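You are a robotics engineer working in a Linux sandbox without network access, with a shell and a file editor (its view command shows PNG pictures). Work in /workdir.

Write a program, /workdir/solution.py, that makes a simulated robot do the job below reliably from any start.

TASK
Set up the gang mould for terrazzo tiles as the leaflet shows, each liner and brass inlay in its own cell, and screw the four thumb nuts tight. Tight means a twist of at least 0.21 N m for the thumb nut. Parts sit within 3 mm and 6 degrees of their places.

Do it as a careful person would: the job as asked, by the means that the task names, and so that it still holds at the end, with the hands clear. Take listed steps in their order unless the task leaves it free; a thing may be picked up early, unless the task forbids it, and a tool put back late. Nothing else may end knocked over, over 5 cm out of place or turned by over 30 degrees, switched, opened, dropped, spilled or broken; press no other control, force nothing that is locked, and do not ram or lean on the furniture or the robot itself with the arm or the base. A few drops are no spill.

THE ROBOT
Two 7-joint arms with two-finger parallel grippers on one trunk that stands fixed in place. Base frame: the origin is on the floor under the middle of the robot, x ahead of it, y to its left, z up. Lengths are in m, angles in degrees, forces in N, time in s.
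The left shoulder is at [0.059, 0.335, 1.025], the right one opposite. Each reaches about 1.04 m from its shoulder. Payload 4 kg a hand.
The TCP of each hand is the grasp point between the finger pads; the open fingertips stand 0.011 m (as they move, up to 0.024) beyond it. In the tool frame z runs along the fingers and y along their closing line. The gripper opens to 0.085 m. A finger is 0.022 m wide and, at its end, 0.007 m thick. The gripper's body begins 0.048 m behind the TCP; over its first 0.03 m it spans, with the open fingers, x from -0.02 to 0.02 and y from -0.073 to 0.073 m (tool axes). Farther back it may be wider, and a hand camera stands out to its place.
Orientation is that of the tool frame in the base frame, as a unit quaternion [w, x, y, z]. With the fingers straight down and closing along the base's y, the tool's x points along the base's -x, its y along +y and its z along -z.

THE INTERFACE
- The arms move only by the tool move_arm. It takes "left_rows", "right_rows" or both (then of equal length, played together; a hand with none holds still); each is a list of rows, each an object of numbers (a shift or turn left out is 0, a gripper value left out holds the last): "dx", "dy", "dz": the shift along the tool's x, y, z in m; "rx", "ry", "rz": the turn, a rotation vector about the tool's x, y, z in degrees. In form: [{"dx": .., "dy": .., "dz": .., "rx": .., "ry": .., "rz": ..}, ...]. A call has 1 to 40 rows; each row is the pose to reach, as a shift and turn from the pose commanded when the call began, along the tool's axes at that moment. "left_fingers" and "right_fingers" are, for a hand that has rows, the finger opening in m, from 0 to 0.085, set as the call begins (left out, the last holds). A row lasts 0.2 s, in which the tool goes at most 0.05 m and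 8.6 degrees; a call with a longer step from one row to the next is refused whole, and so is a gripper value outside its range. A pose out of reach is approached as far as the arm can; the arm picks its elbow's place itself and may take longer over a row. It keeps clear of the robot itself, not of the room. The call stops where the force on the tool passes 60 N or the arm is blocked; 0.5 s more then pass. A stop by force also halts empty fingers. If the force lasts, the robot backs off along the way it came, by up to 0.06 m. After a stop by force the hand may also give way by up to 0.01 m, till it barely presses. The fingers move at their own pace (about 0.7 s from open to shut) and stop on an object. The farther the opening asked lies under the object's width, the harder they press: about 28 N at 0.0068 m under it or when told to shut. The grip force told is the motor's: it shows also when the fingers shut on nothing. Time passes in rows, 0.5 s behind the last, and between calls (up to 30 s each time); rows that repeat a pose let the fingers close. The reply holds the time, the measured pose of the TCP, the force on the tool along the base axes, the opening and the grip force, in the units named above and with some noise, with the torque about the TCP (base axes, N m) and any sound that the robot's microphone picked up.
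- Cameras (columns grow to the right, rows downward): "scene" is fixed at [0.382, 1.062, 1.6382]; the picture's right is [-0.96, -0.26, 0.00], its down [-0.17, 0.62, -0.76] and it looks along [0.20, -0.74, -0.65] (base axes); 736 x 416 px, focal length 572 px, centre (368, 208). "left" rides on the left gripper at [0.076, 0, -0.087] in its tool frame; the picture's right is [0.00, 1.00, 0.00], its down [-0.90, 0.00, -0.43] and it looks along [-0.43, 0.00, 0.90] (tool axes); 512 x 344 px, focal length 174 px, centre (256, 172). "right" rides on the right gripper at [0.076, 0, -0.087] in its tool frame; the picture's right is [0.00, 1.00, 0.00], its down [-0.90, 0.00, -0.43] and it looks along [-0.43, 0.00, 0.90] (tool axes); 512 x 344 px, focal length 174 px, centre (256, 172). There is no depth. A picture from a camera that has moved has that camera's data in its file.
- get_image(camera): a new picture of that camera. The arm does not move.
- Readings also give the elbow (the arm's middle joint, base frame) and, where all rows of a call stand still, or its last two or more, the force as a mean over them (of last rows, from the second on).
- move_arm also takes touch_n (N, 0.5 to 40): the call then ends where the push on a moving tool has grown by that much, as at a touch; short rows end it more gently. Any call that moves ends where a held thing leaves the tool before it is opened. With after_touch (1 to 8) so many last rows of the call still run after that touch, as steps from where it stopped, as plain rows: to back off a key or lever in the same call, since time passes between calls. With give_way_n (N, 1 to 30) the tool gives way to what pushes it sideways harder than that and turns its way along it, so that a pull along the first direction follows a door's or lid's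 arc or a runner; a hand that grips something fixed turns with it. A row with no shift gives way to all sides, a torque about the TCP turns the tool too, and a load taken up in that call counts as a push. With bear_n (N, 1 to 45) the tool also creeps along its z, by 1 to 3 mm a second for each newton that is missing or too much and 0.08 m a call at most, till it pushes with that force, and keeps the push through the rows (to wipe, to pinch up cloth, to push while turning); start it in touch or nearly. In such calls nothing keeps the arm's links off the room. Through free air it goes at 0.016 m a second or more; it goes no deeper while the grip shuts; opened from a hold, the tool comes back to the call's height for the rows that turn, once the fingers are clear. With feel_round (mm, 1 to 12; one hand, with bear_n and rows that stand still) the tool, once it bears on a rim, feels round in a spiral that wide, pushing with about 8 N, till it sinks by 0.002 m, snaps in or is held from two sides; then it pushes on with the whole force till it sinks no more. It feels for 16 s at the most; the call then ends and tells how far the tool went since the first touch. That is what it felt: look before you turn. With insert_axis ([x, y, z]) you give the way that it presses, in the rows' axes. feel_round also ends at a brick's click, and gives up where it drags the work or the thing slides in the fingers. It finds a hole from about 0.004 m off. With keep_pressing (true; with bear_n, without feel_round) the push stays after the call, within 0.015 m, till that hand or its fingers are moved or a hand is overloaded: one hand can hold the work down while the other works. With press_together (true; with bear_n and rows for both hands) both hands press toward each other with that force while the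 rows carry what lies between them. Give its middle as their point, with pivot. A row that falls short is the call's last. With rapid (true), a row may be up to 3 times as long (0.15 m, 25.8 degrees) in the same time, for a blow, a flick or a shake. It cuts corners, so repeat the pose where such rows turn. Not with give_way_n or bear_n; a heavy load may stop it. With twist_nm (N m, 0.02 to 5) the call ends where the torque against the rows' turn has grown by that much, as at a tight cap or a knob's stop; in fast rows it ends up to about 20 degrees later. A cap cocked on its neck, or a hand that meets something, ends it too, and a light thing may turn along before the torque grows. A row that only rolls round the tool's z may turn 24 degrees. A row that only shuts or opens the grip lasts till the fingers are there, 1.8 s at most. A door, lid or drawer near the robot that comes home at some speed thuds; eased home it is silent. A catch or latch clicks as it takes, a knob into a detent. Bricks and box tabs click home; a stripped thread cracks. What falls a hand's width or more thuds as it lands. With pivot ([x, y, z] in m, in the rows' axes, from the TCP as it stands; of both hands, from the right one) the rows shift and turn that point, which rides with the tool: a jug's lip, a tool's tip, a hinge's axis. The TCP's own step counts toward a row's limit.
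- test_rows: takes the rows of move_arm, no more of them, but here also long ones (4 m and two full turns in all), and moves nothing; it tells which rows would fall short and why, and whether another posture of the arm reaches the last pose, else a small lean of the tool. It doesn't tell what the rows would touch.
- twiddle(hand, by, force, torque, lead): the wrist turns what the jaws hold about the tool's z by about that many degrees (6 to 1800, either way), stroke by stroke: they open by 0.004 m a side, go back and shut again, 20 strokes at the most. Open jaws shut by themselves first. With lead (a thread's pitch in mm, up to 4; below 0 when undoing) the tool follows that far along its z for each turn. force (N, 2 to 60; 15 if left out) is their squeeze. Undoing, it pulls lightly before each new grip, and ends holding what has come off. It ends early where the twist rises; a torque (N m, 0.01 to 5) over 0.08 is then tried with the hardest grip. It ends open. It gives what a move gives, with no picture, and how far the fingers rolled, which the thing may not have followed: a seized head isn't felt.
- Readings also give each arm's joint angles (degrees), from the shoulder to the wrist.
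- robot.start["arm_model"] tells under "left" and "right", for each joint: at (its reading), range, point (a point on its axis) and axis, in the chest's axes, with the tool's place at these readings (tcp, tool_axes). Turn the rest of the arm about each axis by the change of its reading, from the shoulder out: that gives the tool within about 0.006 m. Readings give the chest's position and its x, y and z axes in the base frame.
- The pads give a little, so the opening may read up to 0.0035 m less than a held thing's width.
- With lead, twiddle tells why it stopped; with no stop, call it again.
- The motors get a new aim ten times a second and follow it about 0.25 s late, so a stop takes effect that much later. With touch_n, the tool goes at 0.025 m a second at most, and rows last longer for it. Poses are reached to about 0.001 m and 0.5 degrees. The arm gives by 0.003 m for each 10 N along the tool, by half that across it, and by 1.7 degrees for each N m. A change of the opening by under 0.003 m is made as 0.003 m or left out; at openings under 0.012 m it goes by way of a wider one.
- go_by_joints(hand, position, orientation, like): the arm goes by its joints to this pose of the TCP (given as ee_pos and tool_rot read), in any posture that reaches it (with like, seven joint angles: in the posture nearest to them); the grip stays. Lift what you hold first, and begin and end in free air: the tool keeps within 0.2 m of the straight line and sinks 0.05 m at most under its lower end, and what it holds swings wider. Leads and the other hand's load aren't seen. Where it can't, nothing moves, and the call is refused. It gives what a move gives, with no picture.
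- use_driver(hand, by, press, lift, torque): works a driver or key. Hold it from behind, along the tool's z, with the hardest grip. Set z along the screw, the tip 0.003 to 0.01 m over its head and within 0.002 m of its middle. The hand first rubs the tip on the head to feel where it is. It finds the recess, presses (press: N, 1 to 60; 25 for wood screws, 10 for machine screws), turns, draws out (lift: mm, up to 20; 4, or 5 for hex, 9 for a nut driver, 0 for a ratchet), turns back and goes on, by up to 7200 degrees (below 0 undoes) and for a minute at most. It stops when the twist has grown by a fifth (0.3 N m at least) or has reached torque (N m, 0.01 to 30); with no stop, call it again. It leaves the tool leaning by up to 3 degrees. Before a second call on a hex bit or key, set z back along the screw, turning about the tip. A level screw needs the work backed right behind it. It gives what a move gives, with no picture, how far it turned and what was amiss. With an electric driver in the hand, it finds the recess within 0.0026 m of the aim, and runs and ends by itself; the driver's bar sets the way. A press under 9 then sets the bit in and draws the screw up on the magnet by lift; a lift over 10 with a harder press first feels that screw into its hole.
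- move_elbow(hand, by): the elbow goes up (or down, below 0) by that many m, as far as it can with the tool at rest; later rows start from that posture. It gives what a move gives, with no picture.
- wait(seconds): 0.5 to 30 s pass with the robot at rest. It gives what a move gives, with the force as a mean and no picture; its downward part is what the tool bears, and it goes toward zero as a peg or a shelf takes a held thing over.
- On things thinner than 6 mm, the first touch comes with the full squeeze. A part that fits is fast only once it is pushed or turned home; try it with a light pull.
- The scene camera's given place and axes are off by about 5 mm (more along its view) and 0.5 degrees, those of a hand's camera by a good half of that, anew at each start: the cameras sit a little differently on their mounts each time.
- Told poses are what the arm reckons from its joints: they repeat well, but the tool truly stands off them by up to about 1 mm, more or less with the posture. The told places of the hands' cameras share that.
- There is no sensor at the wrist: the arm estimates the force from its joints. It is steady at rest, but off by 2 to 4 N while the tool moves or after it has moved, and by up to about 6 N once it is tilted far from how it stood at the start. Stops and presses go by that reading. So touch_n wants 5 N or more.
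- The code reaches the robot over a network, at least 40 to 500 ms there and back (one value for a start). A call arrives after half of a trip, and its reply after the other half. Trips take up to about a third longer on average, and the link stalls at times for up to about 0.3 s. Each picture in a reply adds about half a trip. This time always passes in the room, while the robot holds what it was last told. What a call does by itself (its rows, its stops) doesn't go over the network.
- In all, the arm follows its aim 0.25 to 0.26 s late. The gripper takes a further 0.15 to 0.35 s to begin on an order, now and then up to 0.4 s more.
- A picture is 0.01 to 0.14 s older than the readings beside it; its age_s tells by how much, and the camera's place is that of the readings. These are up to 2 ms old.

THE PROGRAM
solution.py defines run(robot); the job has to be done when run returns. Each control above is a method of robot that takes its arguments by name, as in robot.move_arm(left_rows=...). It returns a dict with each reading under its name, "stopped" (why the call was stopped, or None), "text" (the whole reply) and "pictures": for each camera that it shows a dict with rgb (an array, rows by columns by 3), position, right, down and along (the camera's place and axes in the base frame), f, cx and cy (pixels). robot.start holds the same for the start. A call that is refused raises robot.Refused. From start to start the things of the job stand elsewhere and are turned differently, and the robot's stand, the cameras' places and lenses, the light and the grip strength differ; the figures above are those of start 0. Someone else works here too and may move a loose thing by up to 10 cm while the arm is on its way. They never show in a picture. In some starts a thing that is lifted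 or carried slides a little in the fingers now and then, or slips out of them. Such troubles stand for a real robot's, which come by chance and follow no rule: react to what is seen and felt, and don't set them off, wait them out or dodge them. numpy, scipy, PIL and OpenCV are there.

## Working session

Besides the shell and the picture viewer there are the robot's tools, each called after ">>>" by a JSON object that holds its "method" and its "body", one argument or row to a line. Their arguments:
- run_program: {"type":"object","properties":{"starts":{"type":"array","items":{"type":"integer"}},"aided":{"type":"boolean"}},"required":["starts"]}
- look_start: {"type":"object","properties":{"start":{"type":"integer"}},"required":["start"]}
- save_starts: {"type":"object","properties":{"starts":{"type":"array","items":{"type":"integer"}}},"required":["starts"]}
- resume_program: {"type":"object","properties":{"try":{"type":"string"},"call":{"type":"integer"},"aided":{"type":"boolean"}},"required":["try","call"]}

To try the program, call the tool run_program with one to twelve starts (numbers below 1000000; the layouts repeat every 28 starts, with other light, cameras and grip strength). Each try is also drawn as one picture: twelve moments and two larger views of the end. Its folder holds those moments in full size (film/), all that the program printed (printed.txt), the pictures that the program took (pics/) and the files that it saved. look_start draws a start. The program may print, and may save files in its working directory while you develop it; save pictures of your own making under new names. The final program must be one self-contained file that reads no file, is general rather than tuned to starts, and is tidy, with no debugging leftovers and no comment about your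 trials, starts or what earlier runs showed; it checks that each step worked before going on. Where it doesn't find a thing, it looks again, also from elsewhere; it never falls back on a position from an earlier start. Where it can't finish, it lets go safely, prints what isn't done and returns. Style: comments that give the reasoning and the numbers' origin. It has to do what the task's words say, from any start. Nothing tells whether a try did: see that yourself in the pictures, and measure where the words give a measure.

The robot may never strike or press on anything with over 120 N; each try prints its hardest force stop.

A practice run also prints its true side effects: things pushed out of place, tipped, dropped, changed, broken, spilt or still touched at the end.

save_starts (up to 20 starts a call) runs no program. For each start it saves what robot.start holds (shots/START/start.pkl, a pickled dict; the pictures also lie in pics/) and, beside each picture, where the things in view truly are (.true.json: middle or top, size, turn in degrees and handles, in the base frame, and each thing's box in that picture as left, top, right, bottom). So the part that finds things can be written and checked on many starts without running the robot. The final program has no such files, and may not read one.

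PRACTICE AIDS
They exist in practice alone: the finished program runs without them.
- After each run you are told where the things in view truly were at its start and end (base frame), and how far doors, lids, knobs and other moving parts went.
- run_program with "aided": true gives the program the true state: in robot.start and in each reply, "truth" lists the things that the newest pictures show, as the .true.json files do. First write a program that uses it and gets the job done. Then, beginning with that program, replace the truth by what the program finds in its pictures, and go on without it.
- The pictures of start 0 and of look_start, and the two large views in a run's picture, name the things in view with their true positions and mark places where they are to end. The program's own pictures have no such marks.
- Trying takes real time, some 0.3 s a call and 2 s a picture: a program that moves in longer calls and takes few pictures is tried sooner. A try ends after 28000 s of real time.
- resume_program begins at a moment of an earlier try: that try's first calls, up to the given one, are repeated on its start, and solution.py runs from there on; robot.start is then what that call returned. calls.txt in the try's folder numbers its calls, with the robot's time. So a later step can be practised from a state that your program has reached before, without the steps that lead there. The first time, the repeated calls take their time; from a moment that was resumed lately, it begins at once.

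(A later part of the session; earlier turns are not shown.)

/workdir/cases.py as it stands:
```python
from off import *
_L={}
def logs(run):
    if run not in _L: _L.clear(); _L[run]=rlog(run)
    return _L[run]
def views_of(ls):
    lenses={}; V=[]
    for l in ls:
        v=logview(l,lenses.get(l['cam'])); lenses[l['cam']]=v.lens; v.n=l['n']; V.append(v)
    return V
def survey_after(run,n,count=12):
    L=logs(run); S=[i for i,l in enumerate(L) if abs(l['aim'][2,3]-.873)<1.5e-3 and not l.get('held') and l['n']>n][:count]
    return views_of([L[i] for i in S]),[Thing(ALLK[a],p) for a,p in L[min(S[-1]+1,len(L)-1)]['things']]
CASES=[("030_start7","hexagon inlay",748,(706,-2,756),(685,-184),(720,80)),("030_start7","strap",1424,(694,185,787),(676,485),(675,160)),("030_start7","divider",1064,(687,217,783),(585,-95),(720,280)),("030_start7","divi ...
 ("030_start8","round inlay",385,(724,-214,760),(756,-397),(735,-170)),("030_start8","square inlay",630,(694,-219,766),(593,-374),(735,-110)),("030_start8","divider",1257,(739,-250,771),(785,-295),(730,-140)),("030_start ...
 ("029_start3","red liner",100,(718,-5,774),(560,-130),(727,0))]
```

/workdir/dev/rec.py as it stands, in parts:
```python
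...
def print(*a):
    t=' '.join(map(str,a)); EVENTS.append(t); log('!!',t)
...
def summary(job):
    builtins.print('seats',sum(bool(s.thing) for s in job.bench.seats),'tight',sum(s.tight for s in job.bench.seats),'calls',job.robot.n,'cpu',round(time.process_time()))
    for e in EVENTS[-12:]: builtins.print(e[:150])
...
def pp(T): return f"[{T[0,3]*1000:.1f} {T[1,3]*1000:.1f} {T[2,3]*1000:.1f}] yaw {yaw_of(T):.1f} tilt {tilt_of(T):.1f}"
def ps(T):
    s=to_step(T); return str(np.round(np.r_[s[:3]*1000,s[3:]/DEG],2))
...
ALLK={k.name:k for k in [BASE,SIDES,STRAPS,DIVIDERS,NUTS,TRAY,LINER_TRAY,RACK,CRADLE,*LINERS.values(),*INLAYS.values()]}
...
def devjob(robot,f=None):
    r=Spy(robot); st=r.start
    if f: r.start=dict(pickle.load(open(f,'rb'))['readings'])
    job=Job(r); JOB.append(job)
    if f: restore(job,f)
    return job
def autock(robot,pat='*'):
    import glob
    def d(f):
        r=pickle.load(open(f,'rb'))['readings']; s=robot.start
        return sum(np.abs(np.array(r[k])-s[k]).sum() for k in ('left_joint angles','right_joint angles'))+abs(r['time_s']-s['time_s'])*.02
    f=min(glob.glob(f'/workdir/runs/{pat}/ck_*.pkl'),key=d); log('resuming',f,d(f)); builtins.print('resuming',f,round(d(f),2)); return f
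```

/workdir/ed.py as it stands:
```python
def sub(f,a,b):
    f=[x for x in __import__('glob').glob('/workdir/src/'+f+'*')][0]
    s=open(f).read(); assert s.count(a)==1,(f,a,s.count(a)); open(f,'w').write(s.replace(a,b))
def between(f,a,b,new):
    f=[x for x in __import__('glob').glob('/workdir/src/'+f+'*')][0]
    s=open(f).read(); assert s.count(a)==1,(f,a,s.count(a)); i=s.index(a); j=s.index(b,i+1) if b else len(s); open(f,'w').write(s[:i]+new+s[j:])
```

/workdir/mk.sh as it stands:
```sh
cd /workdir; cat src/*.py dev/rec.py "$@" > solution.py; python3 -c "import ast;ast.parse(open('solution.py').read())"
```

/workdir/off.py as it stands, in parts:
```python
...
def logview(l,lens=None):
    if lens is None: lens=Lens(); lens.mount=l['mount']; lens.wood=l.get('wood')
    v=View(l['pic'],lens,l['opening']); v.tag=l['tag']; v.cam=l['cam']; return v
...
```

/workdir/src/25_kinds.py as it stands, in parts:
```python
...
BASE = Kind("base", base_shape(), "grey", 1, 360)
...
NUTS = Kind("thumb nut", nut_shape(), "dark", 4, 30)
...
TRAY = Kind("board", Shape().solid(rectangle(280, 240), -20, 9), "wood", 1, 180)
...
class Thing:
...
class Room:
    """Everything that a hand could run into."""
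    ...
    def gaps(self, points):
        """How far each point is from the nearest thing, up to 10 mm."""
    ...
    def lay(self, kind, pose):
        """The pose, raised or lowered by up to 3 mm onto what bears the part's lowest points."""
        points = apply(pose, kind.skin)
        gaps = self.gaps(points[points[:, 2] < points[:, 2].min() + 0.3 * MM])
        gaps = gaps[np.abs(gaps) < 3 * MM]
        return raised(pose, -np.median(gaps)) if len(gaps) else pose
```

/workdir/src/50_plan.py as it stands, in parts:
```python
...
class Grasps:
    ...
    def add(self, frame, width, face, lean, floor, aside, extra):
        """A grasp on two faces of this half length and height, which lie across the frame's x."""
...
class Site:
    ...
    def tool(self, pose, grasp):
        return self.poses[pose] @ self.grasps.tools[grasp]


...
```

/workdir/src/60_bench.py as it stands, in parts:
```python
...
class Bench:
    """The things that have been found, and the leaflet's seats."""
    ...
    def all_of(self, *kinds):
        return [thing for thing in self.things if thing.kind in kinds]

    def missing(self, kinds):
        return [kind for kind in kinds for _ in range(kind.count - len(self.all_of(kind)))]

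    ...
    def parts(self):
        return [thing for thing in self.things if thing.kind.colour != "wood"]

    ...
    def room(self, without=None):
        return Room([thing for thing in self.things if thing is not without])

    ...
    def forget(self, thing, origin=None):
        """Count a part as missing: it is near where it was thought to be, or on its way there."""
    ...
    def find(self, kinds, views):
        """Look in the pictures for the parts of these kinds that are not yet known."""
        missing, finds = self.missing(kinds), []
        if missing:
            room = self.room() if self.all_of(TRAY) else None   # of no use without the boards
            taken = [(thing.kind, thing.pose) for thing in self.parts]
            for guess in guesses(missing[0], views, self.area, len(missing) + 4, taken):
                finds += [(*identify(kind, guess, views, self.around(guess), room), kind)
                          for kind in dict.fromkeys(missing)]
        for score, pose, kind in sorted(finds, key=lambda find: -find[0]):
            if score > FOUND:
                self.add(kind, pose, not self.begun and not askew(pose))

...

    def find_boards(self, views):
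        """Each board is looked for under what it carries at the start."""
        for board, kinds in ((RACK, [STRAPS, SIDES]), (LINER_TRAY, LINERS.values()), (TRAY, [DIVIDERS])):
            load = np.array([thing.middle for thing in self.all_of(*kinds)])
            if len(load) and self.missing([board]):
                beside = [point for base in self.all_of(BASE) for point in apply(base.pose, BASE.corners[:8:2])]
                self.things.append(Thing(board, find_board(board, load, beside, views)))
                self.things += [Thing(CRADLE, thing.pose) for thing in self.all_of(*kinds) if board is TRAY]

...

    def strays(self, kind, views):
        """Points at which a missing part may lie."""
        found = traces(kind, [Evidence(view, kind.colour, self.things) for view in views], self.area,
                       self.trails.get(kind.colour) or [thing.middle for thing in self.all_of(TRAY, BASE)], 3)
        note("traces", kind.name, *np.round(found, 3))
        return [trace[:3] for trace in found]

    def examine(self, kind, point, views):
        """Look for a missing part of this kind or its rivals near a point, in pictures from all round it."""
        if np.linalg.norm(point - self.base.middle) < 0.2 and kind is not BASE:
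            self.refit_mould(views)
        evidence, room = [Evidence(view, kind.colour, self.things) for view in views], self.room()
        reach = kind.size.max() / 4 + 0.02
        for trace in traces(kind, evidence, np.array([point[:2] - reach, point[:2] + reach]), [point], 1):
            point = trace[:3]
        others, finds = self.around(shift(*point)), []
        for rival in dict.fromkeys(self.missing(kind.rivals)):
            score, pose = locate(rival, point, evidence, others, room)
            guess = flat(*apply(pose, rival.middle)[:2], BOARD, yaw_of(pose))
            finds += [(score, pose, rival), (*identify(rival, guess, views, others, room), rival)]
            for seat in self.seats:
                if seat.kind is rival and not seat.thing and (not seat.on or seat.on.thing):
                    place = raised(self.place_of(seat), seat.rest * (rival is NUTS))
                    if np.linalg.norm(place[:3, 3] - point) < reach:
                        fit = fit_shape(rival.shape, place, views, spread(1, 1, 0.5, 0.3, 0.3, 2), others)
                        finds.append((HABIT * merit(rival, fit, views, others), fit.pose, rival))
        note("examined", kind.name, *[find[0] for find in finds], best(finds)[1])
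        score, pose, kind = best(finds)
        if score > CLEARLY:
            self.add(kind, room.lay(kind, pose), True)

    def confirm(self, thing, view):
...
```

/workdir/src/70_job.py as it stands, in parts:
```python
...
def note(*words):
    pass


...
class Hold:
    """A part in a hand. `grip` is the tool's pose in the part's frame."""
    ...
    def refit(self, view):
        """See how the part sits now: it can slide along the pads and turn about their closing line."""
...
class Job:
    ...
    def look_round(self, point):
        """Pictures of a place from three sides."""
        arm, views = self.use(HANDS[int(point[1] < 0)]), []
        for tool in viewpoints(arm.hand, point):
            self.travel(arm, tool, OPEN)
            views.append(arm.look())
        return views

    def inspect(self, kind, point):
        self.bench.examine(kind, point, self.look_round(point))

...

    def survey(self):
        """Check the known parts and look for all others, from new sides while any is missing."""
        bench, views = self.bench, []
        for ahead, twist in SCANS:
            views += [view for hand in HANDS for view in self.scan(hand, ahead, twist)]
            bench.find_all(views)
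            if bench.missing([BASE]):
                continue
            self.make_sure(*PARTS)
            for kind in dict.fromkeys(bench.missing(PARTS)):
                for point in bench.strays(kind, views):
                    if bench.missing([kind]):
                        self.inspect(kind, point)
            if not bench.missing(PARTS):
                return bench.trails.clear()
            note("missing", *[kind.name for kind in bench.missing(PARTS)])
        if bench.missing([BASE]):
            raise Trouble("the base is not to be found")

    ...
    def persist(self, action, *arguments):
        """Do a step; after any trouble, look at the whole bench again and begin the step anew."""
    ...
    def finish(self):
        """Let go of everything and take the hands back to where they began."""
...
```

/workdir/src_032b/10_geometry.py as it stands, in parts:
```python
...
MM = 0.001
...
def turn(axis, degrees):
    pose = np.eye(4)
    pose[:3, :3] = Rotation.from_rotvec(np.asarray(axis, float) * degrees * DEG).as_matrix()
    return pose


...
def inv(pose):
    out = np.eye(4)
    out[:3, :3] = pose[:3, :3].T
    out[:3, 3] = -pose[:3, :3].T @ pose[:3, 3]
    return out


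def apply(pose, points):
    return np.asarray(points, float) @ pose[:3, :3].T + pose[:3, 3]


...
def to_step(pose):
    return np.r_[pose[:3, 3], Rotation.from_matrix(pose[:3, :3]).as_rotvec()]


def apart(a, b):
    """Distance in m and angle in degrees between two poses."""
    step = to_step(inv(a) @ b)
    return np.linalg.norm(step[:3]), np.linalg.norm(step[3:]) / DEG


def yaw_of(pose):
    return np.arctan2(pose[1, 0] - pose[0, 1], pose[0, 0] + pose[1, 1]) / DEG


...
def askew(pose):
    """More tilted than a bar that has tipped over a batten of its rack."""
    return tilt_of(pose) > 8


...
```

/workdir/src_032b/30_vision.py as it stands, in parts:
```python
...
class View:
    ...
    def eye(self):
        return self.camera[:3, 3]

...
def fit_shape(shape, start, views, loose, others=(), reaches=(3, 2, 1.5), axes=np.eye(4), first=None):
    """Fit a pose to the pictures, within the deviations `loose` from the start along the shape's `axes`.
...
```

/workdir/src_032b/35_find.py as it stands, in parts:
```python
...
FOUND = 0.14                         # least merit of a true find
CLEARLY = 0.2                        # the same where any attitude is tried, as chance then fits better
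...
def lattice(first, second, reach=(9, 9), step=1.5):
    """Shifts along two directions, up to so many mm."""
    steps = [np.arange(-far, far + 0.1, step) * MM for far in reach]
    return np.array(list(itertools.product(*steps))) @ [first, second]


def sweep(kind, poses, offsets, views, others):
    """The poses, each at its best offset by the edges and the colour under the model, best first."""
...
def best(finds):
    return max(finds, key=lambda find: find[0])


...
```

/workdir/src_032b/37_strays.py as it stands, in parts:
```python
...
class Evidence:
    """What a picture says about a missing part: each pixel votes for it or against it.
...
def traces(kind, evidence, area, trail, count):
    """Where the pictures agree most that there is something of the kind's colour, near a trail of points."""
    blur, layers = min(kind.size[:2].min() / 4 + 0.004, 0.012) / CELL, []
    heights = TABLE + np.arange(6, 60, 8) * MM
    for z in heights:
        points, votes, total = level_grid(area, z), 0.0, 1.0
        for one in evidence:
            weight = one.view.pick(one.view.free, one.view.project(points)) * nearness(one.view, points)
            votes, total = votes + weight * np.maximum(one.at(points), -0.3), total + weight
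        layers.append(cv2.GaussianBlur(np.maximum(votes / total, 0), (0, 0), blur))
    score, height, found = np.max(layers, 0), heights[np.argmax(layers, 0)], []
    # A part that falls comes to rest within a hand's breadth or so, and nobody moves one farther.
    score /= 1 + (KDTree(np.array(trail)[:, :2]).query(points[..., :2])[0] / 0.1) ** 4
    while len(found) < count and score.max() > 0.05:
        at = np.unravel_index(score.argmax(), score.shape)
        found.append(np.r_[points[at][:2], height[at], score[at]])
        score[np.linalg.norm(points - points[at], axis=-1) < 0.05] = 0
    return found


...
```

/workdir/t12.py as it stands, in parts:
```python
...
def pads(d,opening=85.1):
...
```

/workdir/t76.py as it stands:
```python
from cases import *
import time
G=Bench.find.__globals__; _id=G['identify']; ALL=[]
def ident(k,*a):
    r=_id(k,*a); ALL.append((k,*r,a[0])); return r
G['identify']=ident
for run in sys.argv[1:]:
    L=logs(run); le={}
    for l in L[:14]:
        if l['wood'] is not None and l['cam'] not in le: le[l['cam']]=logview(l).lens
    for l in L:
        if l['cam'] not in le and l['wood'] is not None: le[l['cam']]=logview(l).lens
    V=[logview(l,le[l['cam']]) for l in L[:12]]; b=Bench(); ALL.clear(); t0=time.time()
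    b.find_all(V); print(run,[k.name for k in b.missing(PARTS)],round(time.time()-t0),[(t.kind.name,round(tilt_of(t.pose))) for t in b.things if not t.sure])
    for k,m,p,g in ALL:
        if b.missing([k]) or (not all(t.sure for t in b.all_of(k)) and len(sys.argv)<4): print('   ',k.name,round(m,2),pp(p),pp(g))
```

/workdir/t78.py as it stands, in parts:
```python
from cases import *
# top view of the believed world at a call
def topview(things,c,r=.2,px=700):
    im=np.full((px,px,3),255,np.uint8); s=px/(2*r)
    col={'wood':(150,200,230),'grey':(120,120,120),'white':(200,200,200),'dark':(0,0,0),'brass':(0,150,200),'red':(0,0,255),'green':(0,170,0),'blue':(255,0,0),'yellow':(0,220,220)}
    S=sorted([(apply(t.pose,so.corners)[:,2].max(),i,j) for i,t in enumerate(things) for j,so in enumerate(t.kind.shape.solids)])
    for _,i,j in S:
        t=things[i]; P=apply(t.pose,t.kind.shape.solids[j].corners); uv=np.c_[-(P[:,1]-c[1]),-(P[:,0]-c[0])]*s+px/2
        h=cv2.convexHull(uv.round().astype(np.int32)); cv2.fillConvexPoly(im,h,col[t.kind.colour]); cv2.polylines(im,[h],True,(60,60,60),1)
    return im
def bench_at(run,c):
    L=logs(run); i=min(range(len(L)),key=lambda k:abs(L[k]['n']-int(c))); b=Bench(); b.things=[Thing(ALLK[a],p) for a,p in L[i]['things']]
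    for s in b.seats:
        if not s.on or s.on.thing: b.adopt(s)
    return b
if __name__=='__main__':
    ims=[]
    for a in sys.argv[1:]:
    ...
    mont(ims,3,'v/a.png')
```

View /workdir/v/a.png

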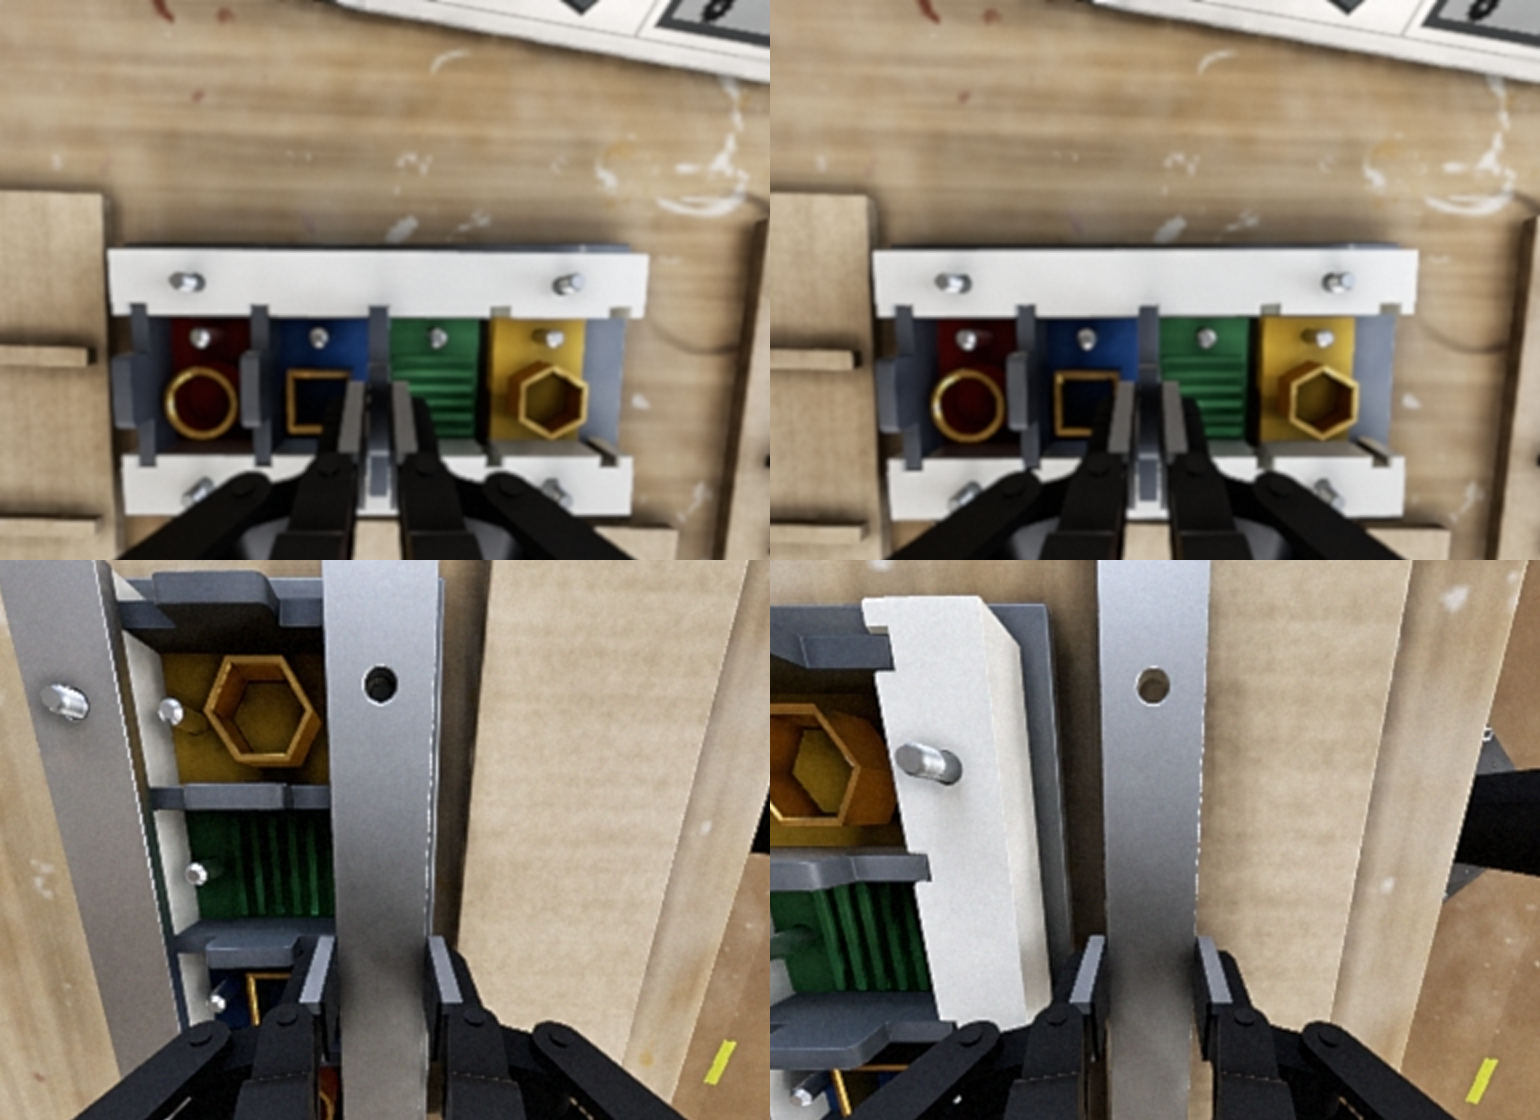

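```bash
cd /workdir && cat > t85.py <<'EOF'
import glob,re,numpy as np,sys
R=[]
for f in sorted(sum([glob.glob(f'runs/{p}*/trace.txt') for p in sys.argv[1:]],[])):
    z=None
    L=open(f).read().splitlines()
    for i,l in enumerate(L):
        if l.startswith('  plan'): name=l.split(' left')[0].split(' right')[0][7:]
        if l.startswith('gripped'): z=[]
        if l.startswith('  held') and z is not None: z.append(float(l[l.index('[')+1:].split()[2]))
        if (l.startswith('down') or l.startswith('set down')) and z is not None:
            j=i
            while L[j+1].startswith('felt'): j+=1
            d=float(re.search(r'(down|felt) (-?[\d.]+)',L[j]).group(2)); R.append((f.split('/')[1],name,sum(z[1:]),d,l[:3])); z=None
a=np.array([(r[2],r[3]) for r in R if 'strap' not in r[1]])
for lo,hi in [(-20,-4),(-4,-2),(-2,-1),(-1,-.5),(-.5,0),(0,.5),(.5,1),(1,2),(2,20)]:
    m=(a[:,0]>=lo)&(a[:,0]<hi)
    if m.any(): print(lo,hi,m.sum(),'mean z %.2f depth median %.2f  sd %.2f'%(a[m,0].mean(),np.median(a[m,1]),a[m,1].std()))
for r in R:
    if abs(r[2])>2 or abs(r[3]-2*('strap' in r[1]))>2.2: print(r[0],r[1],round(r[2],1),r[3],r[4])
EOF
python3 t85.py 029 031 032
```

```text
-20 -4 8 mean z -4.59 depth median -0.60  sd 1.12
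-4 -2 8 mean z -2.86 depth median -0.55  sd 1.95
-2 -1 39 mean z -1.27 depth median -0.90  sd 0.74
-1 -0.5 64 mean z -0.72 depth median -0.45  sd 0.59
-0.5 0 90 mean z -0.26 depth median 0.10  sd 2.03
0 0.5 47 mean z 0.20 depth median 0.50  sd 0.56
0.5 1 27 mean z 0.70 depth median 1.10  sd 0.61
1 2 15 mean z 1.33 depth median 1.70  sd 1.02
2 20 5 mean z 4.54 depth median 2.60  sd 1.08
029_start11 round inlay 4.7 4.8 dow
029_start11 square inlay 3.7 1.9 dow
029_start11 strap, pin side -0.7 -0.4 set
029_start13 square inlay 4.0 3.6 dow
029_start13 hexagon inlay 0.8 3.6 dow
029_start13 divider 1 -4.5 -0.4 dow
029_start2 divider 2 1.7 2.3 dow
029_start2 strap, pin side -1.1 -0.9 dow
029_start2 strap, plain side 0.5 5.4 dow
029_start7 slotted side, plain side -4.0 0.2 dow
029_start7 square inlay -3.5 -1.2 dow
029_start7 divider 3 -4.6 -2.4 dow
029_start8 slotted side, plain side -2.6 -1.5 dow
029_start8 green liner -2.1 -1.9 dow
029_start8 hexagon inlay 7.5 2.1 dow
029_start8 divider 5 -0.4 -18.3 dow
029_start8 strap, plain side 0.1 8.3 set
029_start8 thumb nut 2 -4.0 -2.3 set
031_start12 hexagon inlay -4.0 1.2 set
031_start12 strap, pin side -0.7 -0.7 dow
031_start4 strap, plain side 3.2 3.8 dow
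031_start5 green liner -3.5 -0.7 dow
031_start5 hexagon inlay -0.6 2.6 dow
031_start5 divider 2 -4.9 -0.8 dow
031_start5 strap, plain side 2.5 2.8 dow
031_start6 round inlay 2.8 2.6 dow
031_start6 strap, pin side -0.5 -0.3 dow
031_start9 strap, pin side -0.4 -0.6 set
031_start9 strap, plain side 0.7 5.2 dow
032_start43 red liner -2.3 3.2 dow
032_start45 strap, pin side -0.6 -0.3 set
032_start45 strap, plain side -1.1 -0.8 dow
032_start46 divider 3 2.0 5.1 dow
032_start46 strap, pin side 0.7 4.3 dow
032_start46 strap, plain side 8.0 8.1 dow
032_start49 square inlay 1.8 2.3 dow
032_start49 strap, pin side -1.2 -1.1 dow
032_start53 divider 1 -2.9 3.0 dow
032_start53 divider 2 -2.3 2.0 dow
032_start53 strap, pin side -0.7 -0.4 set
032_start54 strap, pin side -1.1 -0.9 dow
032_start55 slotted side, plain side -4.5 -0.8 dow
032_start55 yellow liner -0.3 2.9 dow
032_start55 divider 1 -6.2 -0.4 dow
032_start55 divider 2 -3.7 -0.4 dow
032_start55 strap, pin side -1.1 -0.9 dow
```

```bash
cd /workdir && cat > p9.py <<'EOF'
from ed import *
between('70','''        offsets = lattice(pads[:3, 0]''','''        fit = best(finds)[1]''','''        offsets = lattice(pads[:3, 0], pads[:3, 2], most[[0, 2]] / MM // 1.5 * 1.5)
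        carried, finds = doubt is self.CARRIED, []
        for first in [pose] + sweep(kind, turned, offsets[offsets[:, 2] < MM] if carried else offsets, [view], ())[:2]:
            start = pose @ turn(Z, yaw_of(inv(pose) @ first) * (kind is NUTS))
            # Nothing slides upward by itself, and a slide of under 1.5 mm is not told from none.
            for loose in (doubt, doubt * (1, 1, 0.1, 1, 1, 1)):
                fit = fit_shape(kind.shape, start, [view], loose, (), (2, 1.5), axes, first)
                step = to_step(inv(pads) @ fit.pose @ axes)
                if not carried or step[2] < -1.5 * MM:
                    break
            # By confirmed length: a pose that hides its doubtful edges must not gain by that.
            finds.append((fit.support * fit.length * np.exp(-((step / doubt)[::2] ** 2).sum() / 15), fit))
''')
EOF
python3 p9.py; cat > t86.py <<'EOF'
from cases import *
import types
G=Hold.refit.__globals__; OUT=[]
G['note']=lambda *w: OUT.append(w)
for run in sys.argv[1:]:
    L=logs(run); prev=None; hold=None
    for l in L:
        if not l.get('held'): hold=None; continue
        name,grip,_=l['held']; k=ALLK[name]; v=logview(l)
        if hold is None:
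            t=[p for n,p in l['things'] if n==name]; p=min(t,key=lambda p:apart(p,v.tool@inv(grip))[0])
            hold=Hold(None,Thing(k,p),grip,l['opening']); first=True
        elif not _: hold.doubt=Hold.PUSHED
        try: hold.refit(v)
        except Trouble as e: print(e)
        s=to_step(OUT[-1][-1])
        if not first and (abs(s[2])>1e-3 or OUT[-1][-2]<.15): print(run,l['n'],name,np.round(OUT[-1][1:-1],2),ps(OUT[-1][-1]))
        first=False
EOF
python3 t86.py 032_start46 029_start8 029_start11 029_start13 032_start55 032_start53 032_start43
```

```text
032_start46 233 round inlay [0.34 0.34 0.11] [ 0.09 -0.05 -0.   -0.01 -0.04 -0.  ]
032_start46 250 square inlay [0.35 0.36 0.11] [ 0.33 -0.05 -0.03 -0.02  0.02 -0.  ]
032_start46 346 divider [0.65 0.57 0.49] [ 0.01 -0.01 -1.51 -0.03  0.28  0.11]
032_start46 396 divider [0.42 0.42 0.43 0.35] [-0.31 -0.06 -2.18 -0.02 -0.27  0.08]
032_start46 570 strap [0.41 0.41 0.41 0.36] [-0.94  0.22  1.05 -0.   -5.09  0.02]
032_start46 847 thumb nut [0.46 0.46 0.29 0.49] [ 0.41  0.01 -3.93 -0.   -0.18 -0.  ]
029_start8 78 slotted side [0.5  0.5  0.61] [-0.99 -0.11 -2.31  0.06  0.21 -0.  ]
029_start8 400 divider [0.35 0.36 0.21] [ 0.62  0.01 -1.7   0.02  0.44  0.07]
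029_start8 408 divider [0.29 0.3  0.16 0.12] [ 0.55  0.   -0.38  0.    0.58 -0.  ]
029_start8 410 divider [0.33 0.33 0.13] [-0.12  0.   -1.59  0.    0.1  -0.  ]
029_start8 598 thumb nut [0.4  0.39 0.4  0.48] [ 0.72 -0.02 -1.28 -0.01 -3.92  0.04]
029_start8 622 thumb nut [0.49 0.49 0.45 0.47] [ 0.17  0.04 -1.09 -0.   -2.15 -0.4 ]
029_start8 656 thumb nut [0.66 0.69 0.66 0.71] [ 0.36 -0.01 -1.44  0.   -1.01 -0.34]
029_start8 700 thumb nut [0.38 0.38 0.29 0.38] [ 0.49 -0.01 -1.71  0.   -0.3  -0.03]
029_start11 190 round inlay [0.24 0.15 0.16 0.08] [-0.01 -0.09 -0.26 -0.   -2.76 -0.  ]
029_start11 192 round inlay [0.3  0.3  0.07] [-0.01 -0.2  -0.08  0.01 -0.78 -0.02]
029_start11 246 square inlay [0.41 0.41 0.09] [ 0.01 -0.02  0.2  -0.   -0.28 -0.02]
029_start11 248 square inlay [0.51 0.51 0.13] [ 0.15  0.    0.29 -0.   -0.4   0.03]
029_start13 184 round inlay [0.34 0.34 0.15] [-0.13  0.09  0.03 -0.   -0.05  0.01]
029_start13 200 square inlay [0.37 0.37 0.14] [ 0.14  0.    0.12  0.   -0.99 -0.02]
029_start13 212 square inlay [0.57 0.58 0.17 0.21] [-0.56 -0.03  1.57  0.   -0.3  -0.  ]
029_start13 224 square inlay [0.39 0.42 0.13] [-0.16 -0.02 -0.14  0.   -0.58 -0.01]
029_start13 863 thumb nut [0.5  0.5  0.5  0.49] [ 0.54  0.06 -1.74  0.01  0.78 -0.06]
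032_start55 96 slotted side [0.69 0.65 0.49] [ 0.11 -0.01 -3.66  0.02 -0.17  0.03]
032_start55 258 divider [0.15 0.45 0.43] [ 0.1  -0.09 -5.64 -0.01  0.25 -0.04]
032_start55 279 divider [0.55 0.55 0.46] [ 0.32  0.01 -3.4   0.    0.23  0.03]
032_start53 194 round inlay [0.38 0.38 0.14] [-0.03 -0.02  0.05  0.01  0.09 -0.01]
032_start53 263 divider [0.43 0.43 0.37] [ 0.48 -0.12 -2.9  -0.08 -0.08  0.06]
032_start53 281 divider [0.5  0.5  0.46] [ 0.25  0.01 -2.33  0.01 -0.12  0.01]
032_start53 612 thumb nut [0.54 0.53 0.27 0.46] [ 0.24  0.11 -2.45 -0.   -0.21  0.01]
032_start43 190 red liner [0.28 0.27 0.18] [-0.06  0.09 -2.26 -0.   -1.15 -0.07]
```

```bash
cd /workdir && grep -n 'traces\|examined\|found\|^!!\|gone\|missing' runs/032_start44/trace.txt | sed -n '22,60p' | cut -c1-210;  grep -n 'traces\|examined\|found\|^!!\|gone\|missing' runs/032_start49/trace.txt | sed -n '22,60p' | cut -c1-210
```

```text
254:!! 717 s: the divider 5 is not seen in its place
268:  traces divider [ 0.862 -0.224  0.794  0.189] [ 0.87  -0.174  0.794  0.131] [ 0.734 -0.204  0.778  0.106]
273:  examined divider 0.18 0.07 [909.2 -244.3 739.1] yaw 78.3 tilt 22.9
278:  examined divider 0.2 0.02 [899.9 -203.8 782.3] yaw -143.6 tilt 157.8
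279:  found divider [899.9 -203.8 782.3] yaw -143.6 tilt 157.8
280:!! 814 s: no way was found to bring the divider 5
294:  gone divider 0.11
295:  traces divider [ 0.916 -0.224  0.754  0.98 ] [ 0.866 -0.216  0.794  0.916] [ 0.946 -0.184  0.794  0.802]
299:  examined divider 0.16 0.06 [907.3 -228.5 743.2] yaw -101.7 tilt 8.0
304:  examined divider 0.12 0.04 [918.3 -245.5 821.0] yaw 81.2 tilt 160.1
308:  examined divider 0.12 0.05 [957.7 -218.2 773.6] yaw -100.6 tilt 20.9
309:  missing divider
323:  traces divider [ 0.916 -0.224  0.754  0.98 ] [ 0.866 -0.216  0.794  0.916] [ 0.946 -0.184  0.794  0.802]
327:  examined divider 0.15 0.05 [939.7 -219.8 815.3] yaw 77.0 tilt 163.6
332:  examined divider 0.2 0.07 [921.7 -232.6 748.4] yaw -96.0 tilt 25.7
336:  examined divider 0.09 0.09 [951.0 -104.9 749.0] yaw 65.1 tilt 0.0
337:  missing divider
351:  traces divider [ 0.916 -0.224  0.754  0.98 ] [ 0.866 -0.218  0.794  0.917] [ 0.946 -0.184  0.794  0.796]
355:  examined divider 0.15 0.05 [938.5 -225.4 815.8] yaw 81.5 tilt 163.4
360:  examined divider 0.19 0.07 [922.0 -247.7 743.5] yaw 80.1 tilt 15.8
364:  examined divider 0.11 0.11 [953.7 -100.8 749.0] yaw -116.0 tilt 0.0
365:  missing divider
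366:!! 1311 s: no way was found to bring the divider 5
380:  traces divider [ 0.932 -0.216  0.754  0.981] [ 0.886 -0.236  0.786  0.941] [ 0.892 -0.186  0.786  0.907]
384:  examined divider 0.09 0.05 [942.7 -215.2 823.1] yaw 75.1 tilt 175.4
388:  examined divider 0.25 0.11 [911.3 -228.1 776.9] yaw -97.0 tilt 158.9
389:  found divider [911.3 -228.1 776.9] yaw -97.0 tilt 158.9
390:!! 1424 s: no way was found to bring the divider 5
404:  gone divider 0.15
405:  traces divider [ 0.944 -0.234  0.746  0.997] [ 0.9   -0.21   0.778  0.958] [ 0.9   -0.26   0.77   0.861]
409:  examined divider 0.05 0.02 [922.3 -297.2 773.2] yaw -55.2 tilt 81.0
413:  examined divider 0.18 0.09 [927.4 -212.2 741.5] yaw 80.1 tilt 11.6
417:  examined divider 0.09 0.01 [934.4 -254.6 817.8] yaw 140.1 tilt 165.7
418:  missing divider
432:  traces divider [ 0.944 -0.234  0.746  0.997] [ 0.9   -0.21   0.778  0.958] [ 0.9   -0.26   0.77   0.862]
436:  examined divider 0.12 0.05 [978.8 -244.3 784.3] yaw 37.7 tilt 149.9
440:  examined divider 0.19 0.03 [908.8 -226.1 782.0] yaw -136.8 tilt 156.6
444:  examined divider 0.12 0.04 [935.9 -249.3 812.9] yaw 80.3 tilt 151.7
445:  missing divider
37:  examined square inlay 0.45 0.42 [531.9 -338.0 744.6] yaw 128.3 tilt 12.9
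38:  found square inlay [531.9 -338.0 744.6] yaw 128.3 tilt 12.9
214:!! 548 s: the divider 1 is not seen in its place
228:  gone strap 0.17
229:  found strap [670.7 374.3 757.0] yaw 176.1 tilt 0.0
233:  examined strap 0.02 0.0 [618.3 281.4 816.8] yaw -135.2 tilt 78.9
234:  traces strap [0.728 0.352 0.794 0.231] [0.678 0.356 0.794 0.182] [0.776 0.366 0.77  0.128]
238:  examined strap 0.11 0.09 [757.8 366.9 758.8] yaw 176.1 tilt 6.1
242:  examined strap 0.15 0.13 [753.3 367.1 759.8] yaw -4.1 tilt 6.2
246:  examined strap 0.03 0.01 [728.5 127.2 752.4] yaw -139.1 tilt 85.7
247:  traces divider [0.728 0.35  0.794 0.36 ] [0.674 0.354 0.794 0.263] [0.778 0.366 0.77  0.234]
251:  examined divider 0.12 0.05 [751.9 383.8 762.4] yaw -3.9 tilt 100.3
255:  examined divider 0.14 0.07 [720.2 385.0 763.4] yaw -3.9 tilt 90.0
259:  examined divider 0.06 0.05 [734.6 365.0 797.0] yaw 177.3 tilt 155.3
260:  missing strap divider
274:  found strap [661.8 374.9 757.0] yaw 176.1 tilt 0.0
278:  examined strap 0.19 0.19 [699.4 371.6 757.7] yaw -4.0 tilt 0.0
279:  traces strap [0.664 0.376 0.762 0.23 ] [0.724 0.354 0.794 0.201] [0.614 0.38  0.762 0.166]
283:  examined strap 0.15 0.23 [708.0 371.4 757.0] yaw -4.0 tilt 0.0
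284:  found strap [708.0 371.4 757.0] yaw -4.0 tilt 0.0
285:  traces divider [0.56  0.378 0.778 0.168] [0.718 0.176 0.786 0.107]
289:  examined divider 0.06 0.05 [573.3 369.5 761.9] yaw 165.0 tilt 25.3
294:  examined divider 0.15 0.02 0.12 [722.1 171.0 792.4] yaw 71.1 tilt 180.0
295:  missing divider
309:  gone strap 0.15
310:  found strap [662.2 374.7 757.0] yaw 176.1 tilt 0.0
314:  examined strap 0.19 0.18 [703.9 371.4 758.0] yaw -3.9 tilt 0.0
315:  traces strap [0.73  0.371 0.762 0.25 ] [0.63  0.379 0.762 0.138] [0.78  0.367 0.762 0.129]
319:  examined strap 0.07 0.08 [750.3 368.3 757.0] yaw -4.0 tilt 0.0
323:  examined strap 0.03 0.01 [575.0 187.9 743.0] yaw 123.3 tilt 45.6
327:  examined strap 0.02 0.01 [713.2 247.1 788.6] yaw 56.1 tilt 79.3
328:  traces divider [0.732 0.367 0.77  0.344] [0.724 0.173 0.786 0.215] [0.63  0.373 0.77  0.203]
332:  examined divider 0.06 0.04 [762.6 367.7 787.7] yaw 178.0 tilt 159.4
337:  examined divider 0.15 0.07 0.08 [721.7 178.7 754.5] yaw 6.9 tilt 10.6
341:  examined divider 0.06 0.05 [672.0 361.3 762.5] yaw 175.9 tilt 32.6
342:  missing strap divider
355:!! 1301 s: the divider 1 does not go in
372:  found strap [661.7 374.7 757.0] yaw 176.1 tilt 0.0
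376:  examined strap 0.2 0.2 [707.4 370.9 757.0] yaw -4.1 tilt 0.0
```

```bash
cd /workdir && cat > t87.py <<'EOF'
from t78 import *
import re,time
G=Bench.examine.__globals__
def nt(*w):
    if w[0]=='examined': print('   now',[round(float(x),2) for x in w[2:-1]],pp(w[-1]))
G['note']=nt
for a in sys.argv[1:]:
    run,lo,hi=a.split(':'); T=open(glob.glob(f'runs/{run}/trace.txt')[0]).read().splitlines(); L=logs(run); n=0; k=0
    for l in T:
        if '[look' in l: n=int(l.split()[2])
        if l.startswith('  examined'):
            k+=1
            if not int(lo)<=k<=int(hi): continue
            i=[x['n'] for x in L].index(n); V=views_of(L[i-2:i+1]); b=bench_at(run,n); name=re.match(r'  examined (\D+) \d',l).group(1)
            # the point the tool aimed at
            A=sum(np.eye(3)-np.outer(v.tool[:3,2],v.tool[:3,2]) for v in V)+1e-4*np.diag([0,0,1]); B=sum((np.eye(3)-np.outer(v.tool[:3,2],v.tool[:3,2]))@v.tool[:3,3] for v in V)+1e-4*np.array([0,0,.77])
            p=np.linalg.solve(A,B); p[2]=np.clip(p[2],.75,.79); print(k,n,l[2:],p.round(3)); b.examine(ALLK[name],p,V)
EOF
python3 t87.py 032_start44:1:12 032_start49:1:14
```

```text
1 332 examined divider 0.18 0.07 [909.2 -244.3 739.1] yaw 78.3 tilt 22.9 [ 0.879 -0.222  0.774]
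   now [0.22, 0.03] [893.71 -237.67 781.28] yaw 40.13 tilt 158.66
2 339 examined divider 0.2 0.02 [899.9 -203.8 782.3] yaw -143.6 tilt 157.8 [ 0.887 -0.171  0.774]
   now [0.2, 0.1] [912.38 -226.27 739.42] yaw -101.77 tilt 22.54
3 373 examined divider 0.16 0.06 [907.3 -228.5 743.2] yaw -101.7 tilt 8.0 [ 0.936 -0.221  0.75 ]
   now [0.05, 0.09] [962.86 -221.97 749.00] yaw -101.65 tilt 0.00
4 380 examined divider 0.12 0.04 [918.3 -245.5 821.0] yaw 81.2 tilt 160.1 [ 0.876 -0.215  0.79 ]
   now [0.27, 0.07] [894.97 -232.46 777.50] yaw -100.41 tilt 158.53
5 387 examined divider 0.12 0.05 [957.7 -218.2 773.6] yaw -100.6 tilt 20.9 [ 1.011 -0.173  0.75 ]
   now [0.07, 0.07] [971.98 -223.87 749.00] yaw 80.31 tilt 0.00
6 436 examined divider 0.15 0.05 [939.7 -219.8 815.3] yaw 77.0 tilt 163.6 [ 0.909 -0.225  0.79 ]
   now [0.04, 0.06] [968.48 -254.09 749.00] yaw 81.85 tilt 0.00
7 444 examined divider 0.2 0.07 [921.7 -232.6 748.4] yaw -96.0 tilt 25.7 [ 0.873 -0.215  0.79 ]
   now [0.22, 0.14] [920.88 -234.49 741.32] yaw -99.27 tilt 21.50
8 451 examined divider 0.09 0.09 [951.0 -104.9 749.0] yaw 65.1 tilt 0.0 [ 0.931 -0.187  0.79 ]
   now [0.05, 0.06] [964.35 -216.43 749.00] yaw -96.01 tilt 0.00
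9 487 examined divider 0.15 0.05 [938.5 -225.4 815.8] yaw 81.5 tilt 163.4 [ 0.922 -0.223  0.77 ]
   now [0.05, 0.06] [980.80 -230.39 749.00] yaw 79.51 tilt 0.00
10 494 examined divider 0.19 0.07 [922.0 -247.7 743.5] yaw 80.1 tilt 15.8 [ 0.884 -0.215  0.772]
   now [0.21, 0.11] [920.65 -239.78 740.58] yaw 80.01 tilt 20.92
11 501 examined divider 0.11 0.11 [953.7 -100.8 749.0] yaw -116.0 tilt 0.0 [ 0.956 -0.182  0.79 ]
   now [0.06, 0.09] [971.39 -224.29 749.00] yaw 81.62 tilt 0.00
12 535 examined divider 0.09 0.05 [942.7 -215.2 823.1] yaw 75.1 tilt 175.4 [ 0.937 -0.216  0.773]
   now [0.05, 0.07] [975.98 -226.51 749.00] yaw 80.41 tilt 0.00
1 33 examined square inlay 0.45 0.42 [531.9 -338.0 744.6] yaw 128.3 tilt 12.9 [ 0.53  -0.338  0.76 ]
   now [0.45, 0.42] [531.89 -337.99 744.64] yaw 38.34 tilt 12.86
2 302 examined strap 0.02 0.0 [618.3 281.4 816.8] yaw -135.2 tilt 78.9 [0.67  0.375 0.778]
   now [0.27, 0.28] [706.52 371.57 757.00] yaw -3.97 tilt 0.00
3 310 examined strap 0.11 0.09 [757.8 366.9 758.8] yaw 176.1 tilt 6.1 [0.727 0.352 0.762]
   now [0.38, 0.38] [662.63 374.11 757.00] yaw 175.95 tilt 0.00
4 320 examined strap 0.15 0.13 [753.3 367.1 759.8] yaw -4.1 tilt 6.2 [0.677 0.356 0.79 ]
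   now [0.42, 0.42] [662.94 373.92 757.00] yaw -4.09 tilt 0.00
5 329 examined strap 0.03 0.01 [728.5 127.2 752.4] yaw -139.1 tilt 85.7 [0.776 0.366 0.789]
   now [0.01, 0.0] [621.71 216.05 744.56] yaw -110.40 tilt 39.47
6 336 examined divider 0.12 0.05 [751.9 383.8 762.4] yaw -3.9 tilt 100.3 [0.727 0.35  0.774]
   now [0.09, 0.06] [755.09 383.61 762.21] yaw -4.33 tilt 99.99
7 345 examined divider 0.14 0.07 [720.2 385.0 763.4] yaw -3.9 tilt 90.0 [0.674 0.354 0.779]
   now [0.09, 0.06] [687.76 387.15 763.32] yaw 176.41 tilt 90.00
8 353 examined divider 0.06 0.05 [734.6 365.0 797.0] yaw 177.3 tilt 155.3 [0.777 0.366 0.778]
   now [0.06, 0.05] [744.25 358.76 755.36] yaw -179.07 tilt 19.14
9 406 examined strap 0.19 0.19 [699.4 371.6 757.7] yaw -4.0 tilt 0.0 [0.661 0.375 0.777]
   now [0.42, 0.42] [663.06 374.39 757.00] yaw 175.99 tilt 0.00
10 415 examined strap 0.15 0.23 [708.0 371.4 757.0] yaw -4.0 tilt 0.0 [0.664 0.376 0.75 ]
   now [0.42, 0.42] [662.54 374.32 757.32] yaw 176.04 tilt 0.00
11 425 examined divider 0.06 0.05 [573.3 369.5 761.9] yaw 165.0 tilt 25.3 [0.559 0.378 0.79 ]
   now [0.18, 0.09] [575.82 394.59 761.93] yaw 175.63 tilt 78.06
12 434 examined divider 0.15 0.02 0.12 [722.1 171.0 792.4] yaw 71.1 tilt 180.0 [0.718 0.177 0.79 ]
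   now [0.37, 0.36, 0.42] [720.57 171.21 751.76] yaw 1.18 tilt 0.00
13 468 examined strap 0.19 0.18 [703.9 371.4 758.0] yaw -3.9 tilt 0.0 [0.661 0.375 0.773]
   now [0.33, 0.31] [707.60 371.17 758.07] yaw -3.94 tilt 0.00
14 476 examined strap 0.07 0.08 [750.3 368.3 757.0] yaw -4.0 tilt 0.0 [0.73  0.371 0.769]
   now [0.4, 0.39] [663.42 374.24 757.40] yaw 175.99 tilt 0.00
```

```bash
cd /workdir && cat > p10.py <<'EOF'
from ed import *
between('60','''    def strays(self''','''    def examine''','''    def strays(self, kind, views):
        """Points at which a missing part may lie: where its colour shows, and where it was last."""
        trail = self.trails.get(kind.colour) or [thing.middle for thing in self.all_of(TRAY, BASE)]
        points = traces(kind, [Evidence(view, kind.colour, self.things) for view in views], self.area, trail, 3)
        note("traces", kind.name, *np.round(points, 3))
        if kind.colour in self.trails and all(np.linalg.norm(point - trail[-1]) > 0.04 for point in points):
            points.append(trail[-1])
        return points

''')
sub('60','''        """Look for a missing part of this kind or its rivals near a point, in pictures from all round it."""''',
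'''        """Merit, pose and kind of the missing part that best fits pictures from all round a point."""''')
sub('60','''        for trace in traces(kind, evidence, np.array([point[:2] - reach, point[:2] + reach]), [point], 1):
            point = trace[:3]
''','''        point = (traces(kind, evidence, np.array([point[:2] - reach, point[:2] + reach]), [point], 1) + [point])[0]
''')
sub('60','''        if score > CLEARLY:
            self.add(kind, room.lay(kind, pose), True)
''','''        # The folds of the cloth at the back can pass for a grey part.
        return score * (0.7 if pose[0, 3] > 0.87 else 1.0), room.lay(kind, pose), kind
''')
sub('37','''np.r_[points[at][:2], height[at], score[at]]''','''np.r_[points[at][:2], height[at]]''')
between('70','''    def inspect(self''','''    def survey''','''    def search(self, kind, points):
        """Look all round these points for missing parts. A weak find waits till all have been seen."""
        bench, finds = self.bench, []
        for point in points:
            if bench.missing([kind]):
                finds.append(bench.examine(kind, point, self.look_round(point)))
                bench.accept(finds, 1.5 * CLEARLY, True)
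        bench.accept(finds, CLEARLY, True)

    def make_sure(self, *kinds):
        for thing in self.bench.loose(*kinds):
            if not thing.sure:
                self.bench.forget(thing)
                self.search(thing.kind, [thing.middle])

''')
sub('70','''                for point in bench.strays(kind, views):
                    if bench.missing([kind]):
                        self.inspect(kind, point)
''','''                if bench.missing([kind]):
                    self.search(kind, bench.strays(kind, views))
''')
between('60','''        for score, pose, kind in sorted(finds''','''    def find_boards''','''        self.accept(finds, FOUND, False)

    def accept(self, finds, least, examined):
        """Take the best finds above a merit for true, unless they are known parts over again."""
        for score, pose, kind in sorted(finds, key=lambda find: -find[0]):
            if score > least and self.missing([kind]):
                if (Room(self.parts).gaps(apply(pose, kind.body) + 2 * MM * Z) < 0).mean() < 0.15:
                    self.things.append(Thing(kind, pose, examined or not (self.begun or askew(pose))))
                    note("found", kind.name, pose)

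''')
EOF
python3 p10.py; sed -i 's/b.examine(ALLK\[name\],p,V)/r=b.examine(ALLK[name],p,V)/' t87.py; grep -n "\.add(\|inspect" src/*.py dev/*.py | grep -v 'self.add(frame\|self.add(S\|self.add(solid'; python3 t76.py 032_start43 032_start44 032_start45 032_start46 032_start48 032_start49 032_start51 032_start53 032_start54 032_start55 031_start4 031_start5 031_start6 031_start9 031_start10 031_start12 2>&1 | cut -c1-170
```

```text
src/30_vision.py:108:        return np.array([cv2.add(cv2.dilate(layer, np.ones((3, 3))) // 2, cv2.blur(layer, (3, 3)))
032_start43 [] 28 [('square inlay', 20), ('round inlay', 20)]
032_start44 [] 29 []
032_start45 [] 27 [('round inlay', 19), ('square inlay', 18)]
032_start46 [] 28 [('hexagon inlay', 21)]
032_start48 [] 28 [('square inlay', 19)]
032_start49 [] 28 [('square inlay', 14)]
032_start51 [] 24 [('hexagon inlay', 17)]
032_start53 [] 27 [('hexagon inlay', 15), ('thumb nut', 16)]
032_start54 [] 27 [('round inlay', 21)]
032_start55 [] 25 [('square inlay', 27)]
031_start4 [] 29 [('hexagon inlay', 18)]
031_start5 [] 25 [('square inlay', 15), ('thumb nut', 39)]
031_start6 [] 28 [('square inlay', 19)]
031_start9 [] 31 [('thumb nut', 40), ('thumb nut', 39)]
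031_start10 [] 30 []
031_start12 [] 25 [('hexagon inlay', 30)]
```

```bash
cd /workdir && cat dev/e14.py; ls runs/032_start48/ | head -20; cat > dev/e15.py <<'EOF'
def run(robot):
    job=devjob(robot,autock(robot,'032_start48*'))
    job.bench.begun=True
    try:
        while not all(s.done for s in job.bench.steps[0]): job.persist(job.advance,job.bench.steps[0])
    except Trouble as e: print('GIVE UP',e)
    job.finish(); summary(job)
EOF
bash mk.sh dev/e15.py; sed -n 136,143p runs/032_start48/calls.txt | cut -c1-150
```

```text
def run(robot):
    job=devjob(robot,autock(robot,'023*'))
    for hand in HANDS:
        a=job.use(hand); job.travel(a,tool_pose((.6,.3*SIGN[hand],.87),90*SIGN[hand]),OPEN); fit_mount([a.look()])
    try: job.work()
    except Trouble as e: print('GIVE UP',e)
    job.finish(); summary(job)
calls.txt
ck_1.pkl
ck_base.pkl
film
film.png
log.pkl
pics
printed.txt
replies.txt
solution.py
trace.txt
136 337.3 s move_arm
137 343.9 s move_arm
138 345.6 s move_arm
139 347.4 s move_arm
140 347.6 s get_image
141 367.1 s move_arm
142 367.3 s get_image
143 369.3 s move_arm
```

>>> {"method": "resume_program", "body": {
  "try": "032_start48",
  "call": 140,
  "aided": true
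}}

```text
start 48: the program ran to its end; ended at 699 s after 161 calls; force stops 0; side effects: none; picture: runs/033_start48/film.png
truly, at the start (base frame, m): gang mould base middle [0.746, 0.066, 0.767], turned -91.0 degrees; slotted side middle [0.672, 0.263, 0.771], turned 174.0 degrees; clamp strap middle [0.669, 0.447, 0.761], turned -5.0 degrees; slotted side middle [0.659, 0.333, 0.771], turned -5.0 degrees; clamp strap middle [0.664, 0.39, 0.761], turned -5.0 degrees; divider middle [0.585, -0.195, 0.77], turned -90.0 degrees; divider middle [0.635, -0.195, 0.77], turned -90.0 degrees; divider middle [0.685, -0.195, 0.77], turned -90.0 degrees; divider middle [0.735, -0.195, 0.77], turned -90.0 degrees; divider middle [0.785, -0.195, 0.77], turned -90.0 degrees; round inlay middle [0.759, -0.298, 0.758], turned -97.0 degrees; red liner middle [0.594, -0.005, 0.756], turned -90.0 degrees; square inlay middle [0.532, -0.219, 0.755], turned -7.0 degrees; blue liner middle [0.566, 0.159, 0.756], turned 103.0 degrees; green liner middle [0.594, -0.083, 0.755], turned -90.0 degrees; hexagon inlay middle [0.584, -0.28, 0.758], turned -83.0 degrees
truly, at the end (base frame, m): gang mould base middle [0.735, 0.07, 0.767], turned -87.0 degrees; slotted side middle [0.85, -0.064, 0.754], turned -87.0 degrees; clamp strap middle [0.669, 0.447, 0.761], turned -5.0 degrees; slotted side middle [0.685, 0.068, 0.765], turned -87.0 degrees; clamp strap middle [0.664, 0.39, 0.761], turned -5.0 degrees; divider middle [0.585, -0.195, 0.77], turned -90.0 degrees; divider middle [0.735, -0.195, 0.77], turned -90.0 degrees; divider middle [0.785, -0.195, 0.77], turned -90.0 degrees; round inlay middle [0.759, -0.298, 0.758], turned -97.0 degrees; red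 liner middle [0.594, -0.005, 0.756], turned -90.0 degrees; square inlay middle [0.532, -0.219, 0.755], turned -7.0 degrees; blue liner middle [0.566, 0.159, 0.756], turned 103.0 degrees; green liner middle [0.594, -0.083, 0.755], turned -90.0 degrees; yellow liner middle [0.593, 0.073, 0.756], turned -90.0 degrees; thumb nut middle [0.62, -0.403, 0.747], turned -115.0 degrees; thumb nut middle [0.65, -0.348, 0.756], turned -90.0 degrees
resuming /workdir/runs/032_start48/ck_1.pkl 0.1
seats 1 tight 0 calls 301 cpu 104
412 s: no way was found to bring the slotted side, pin side
469 s: no way was found to bring the slotted side, pin side
519 s: no way was found to bring the slotted side, pin side
572 s: no way was found to bring the slotted side, pin side
622 s: no way was found to bring the slotted side, pin side
672 s: no way was found to bring the slotted side, pin side
GIVE UP no way was found to bring the slotted side, pin side
```

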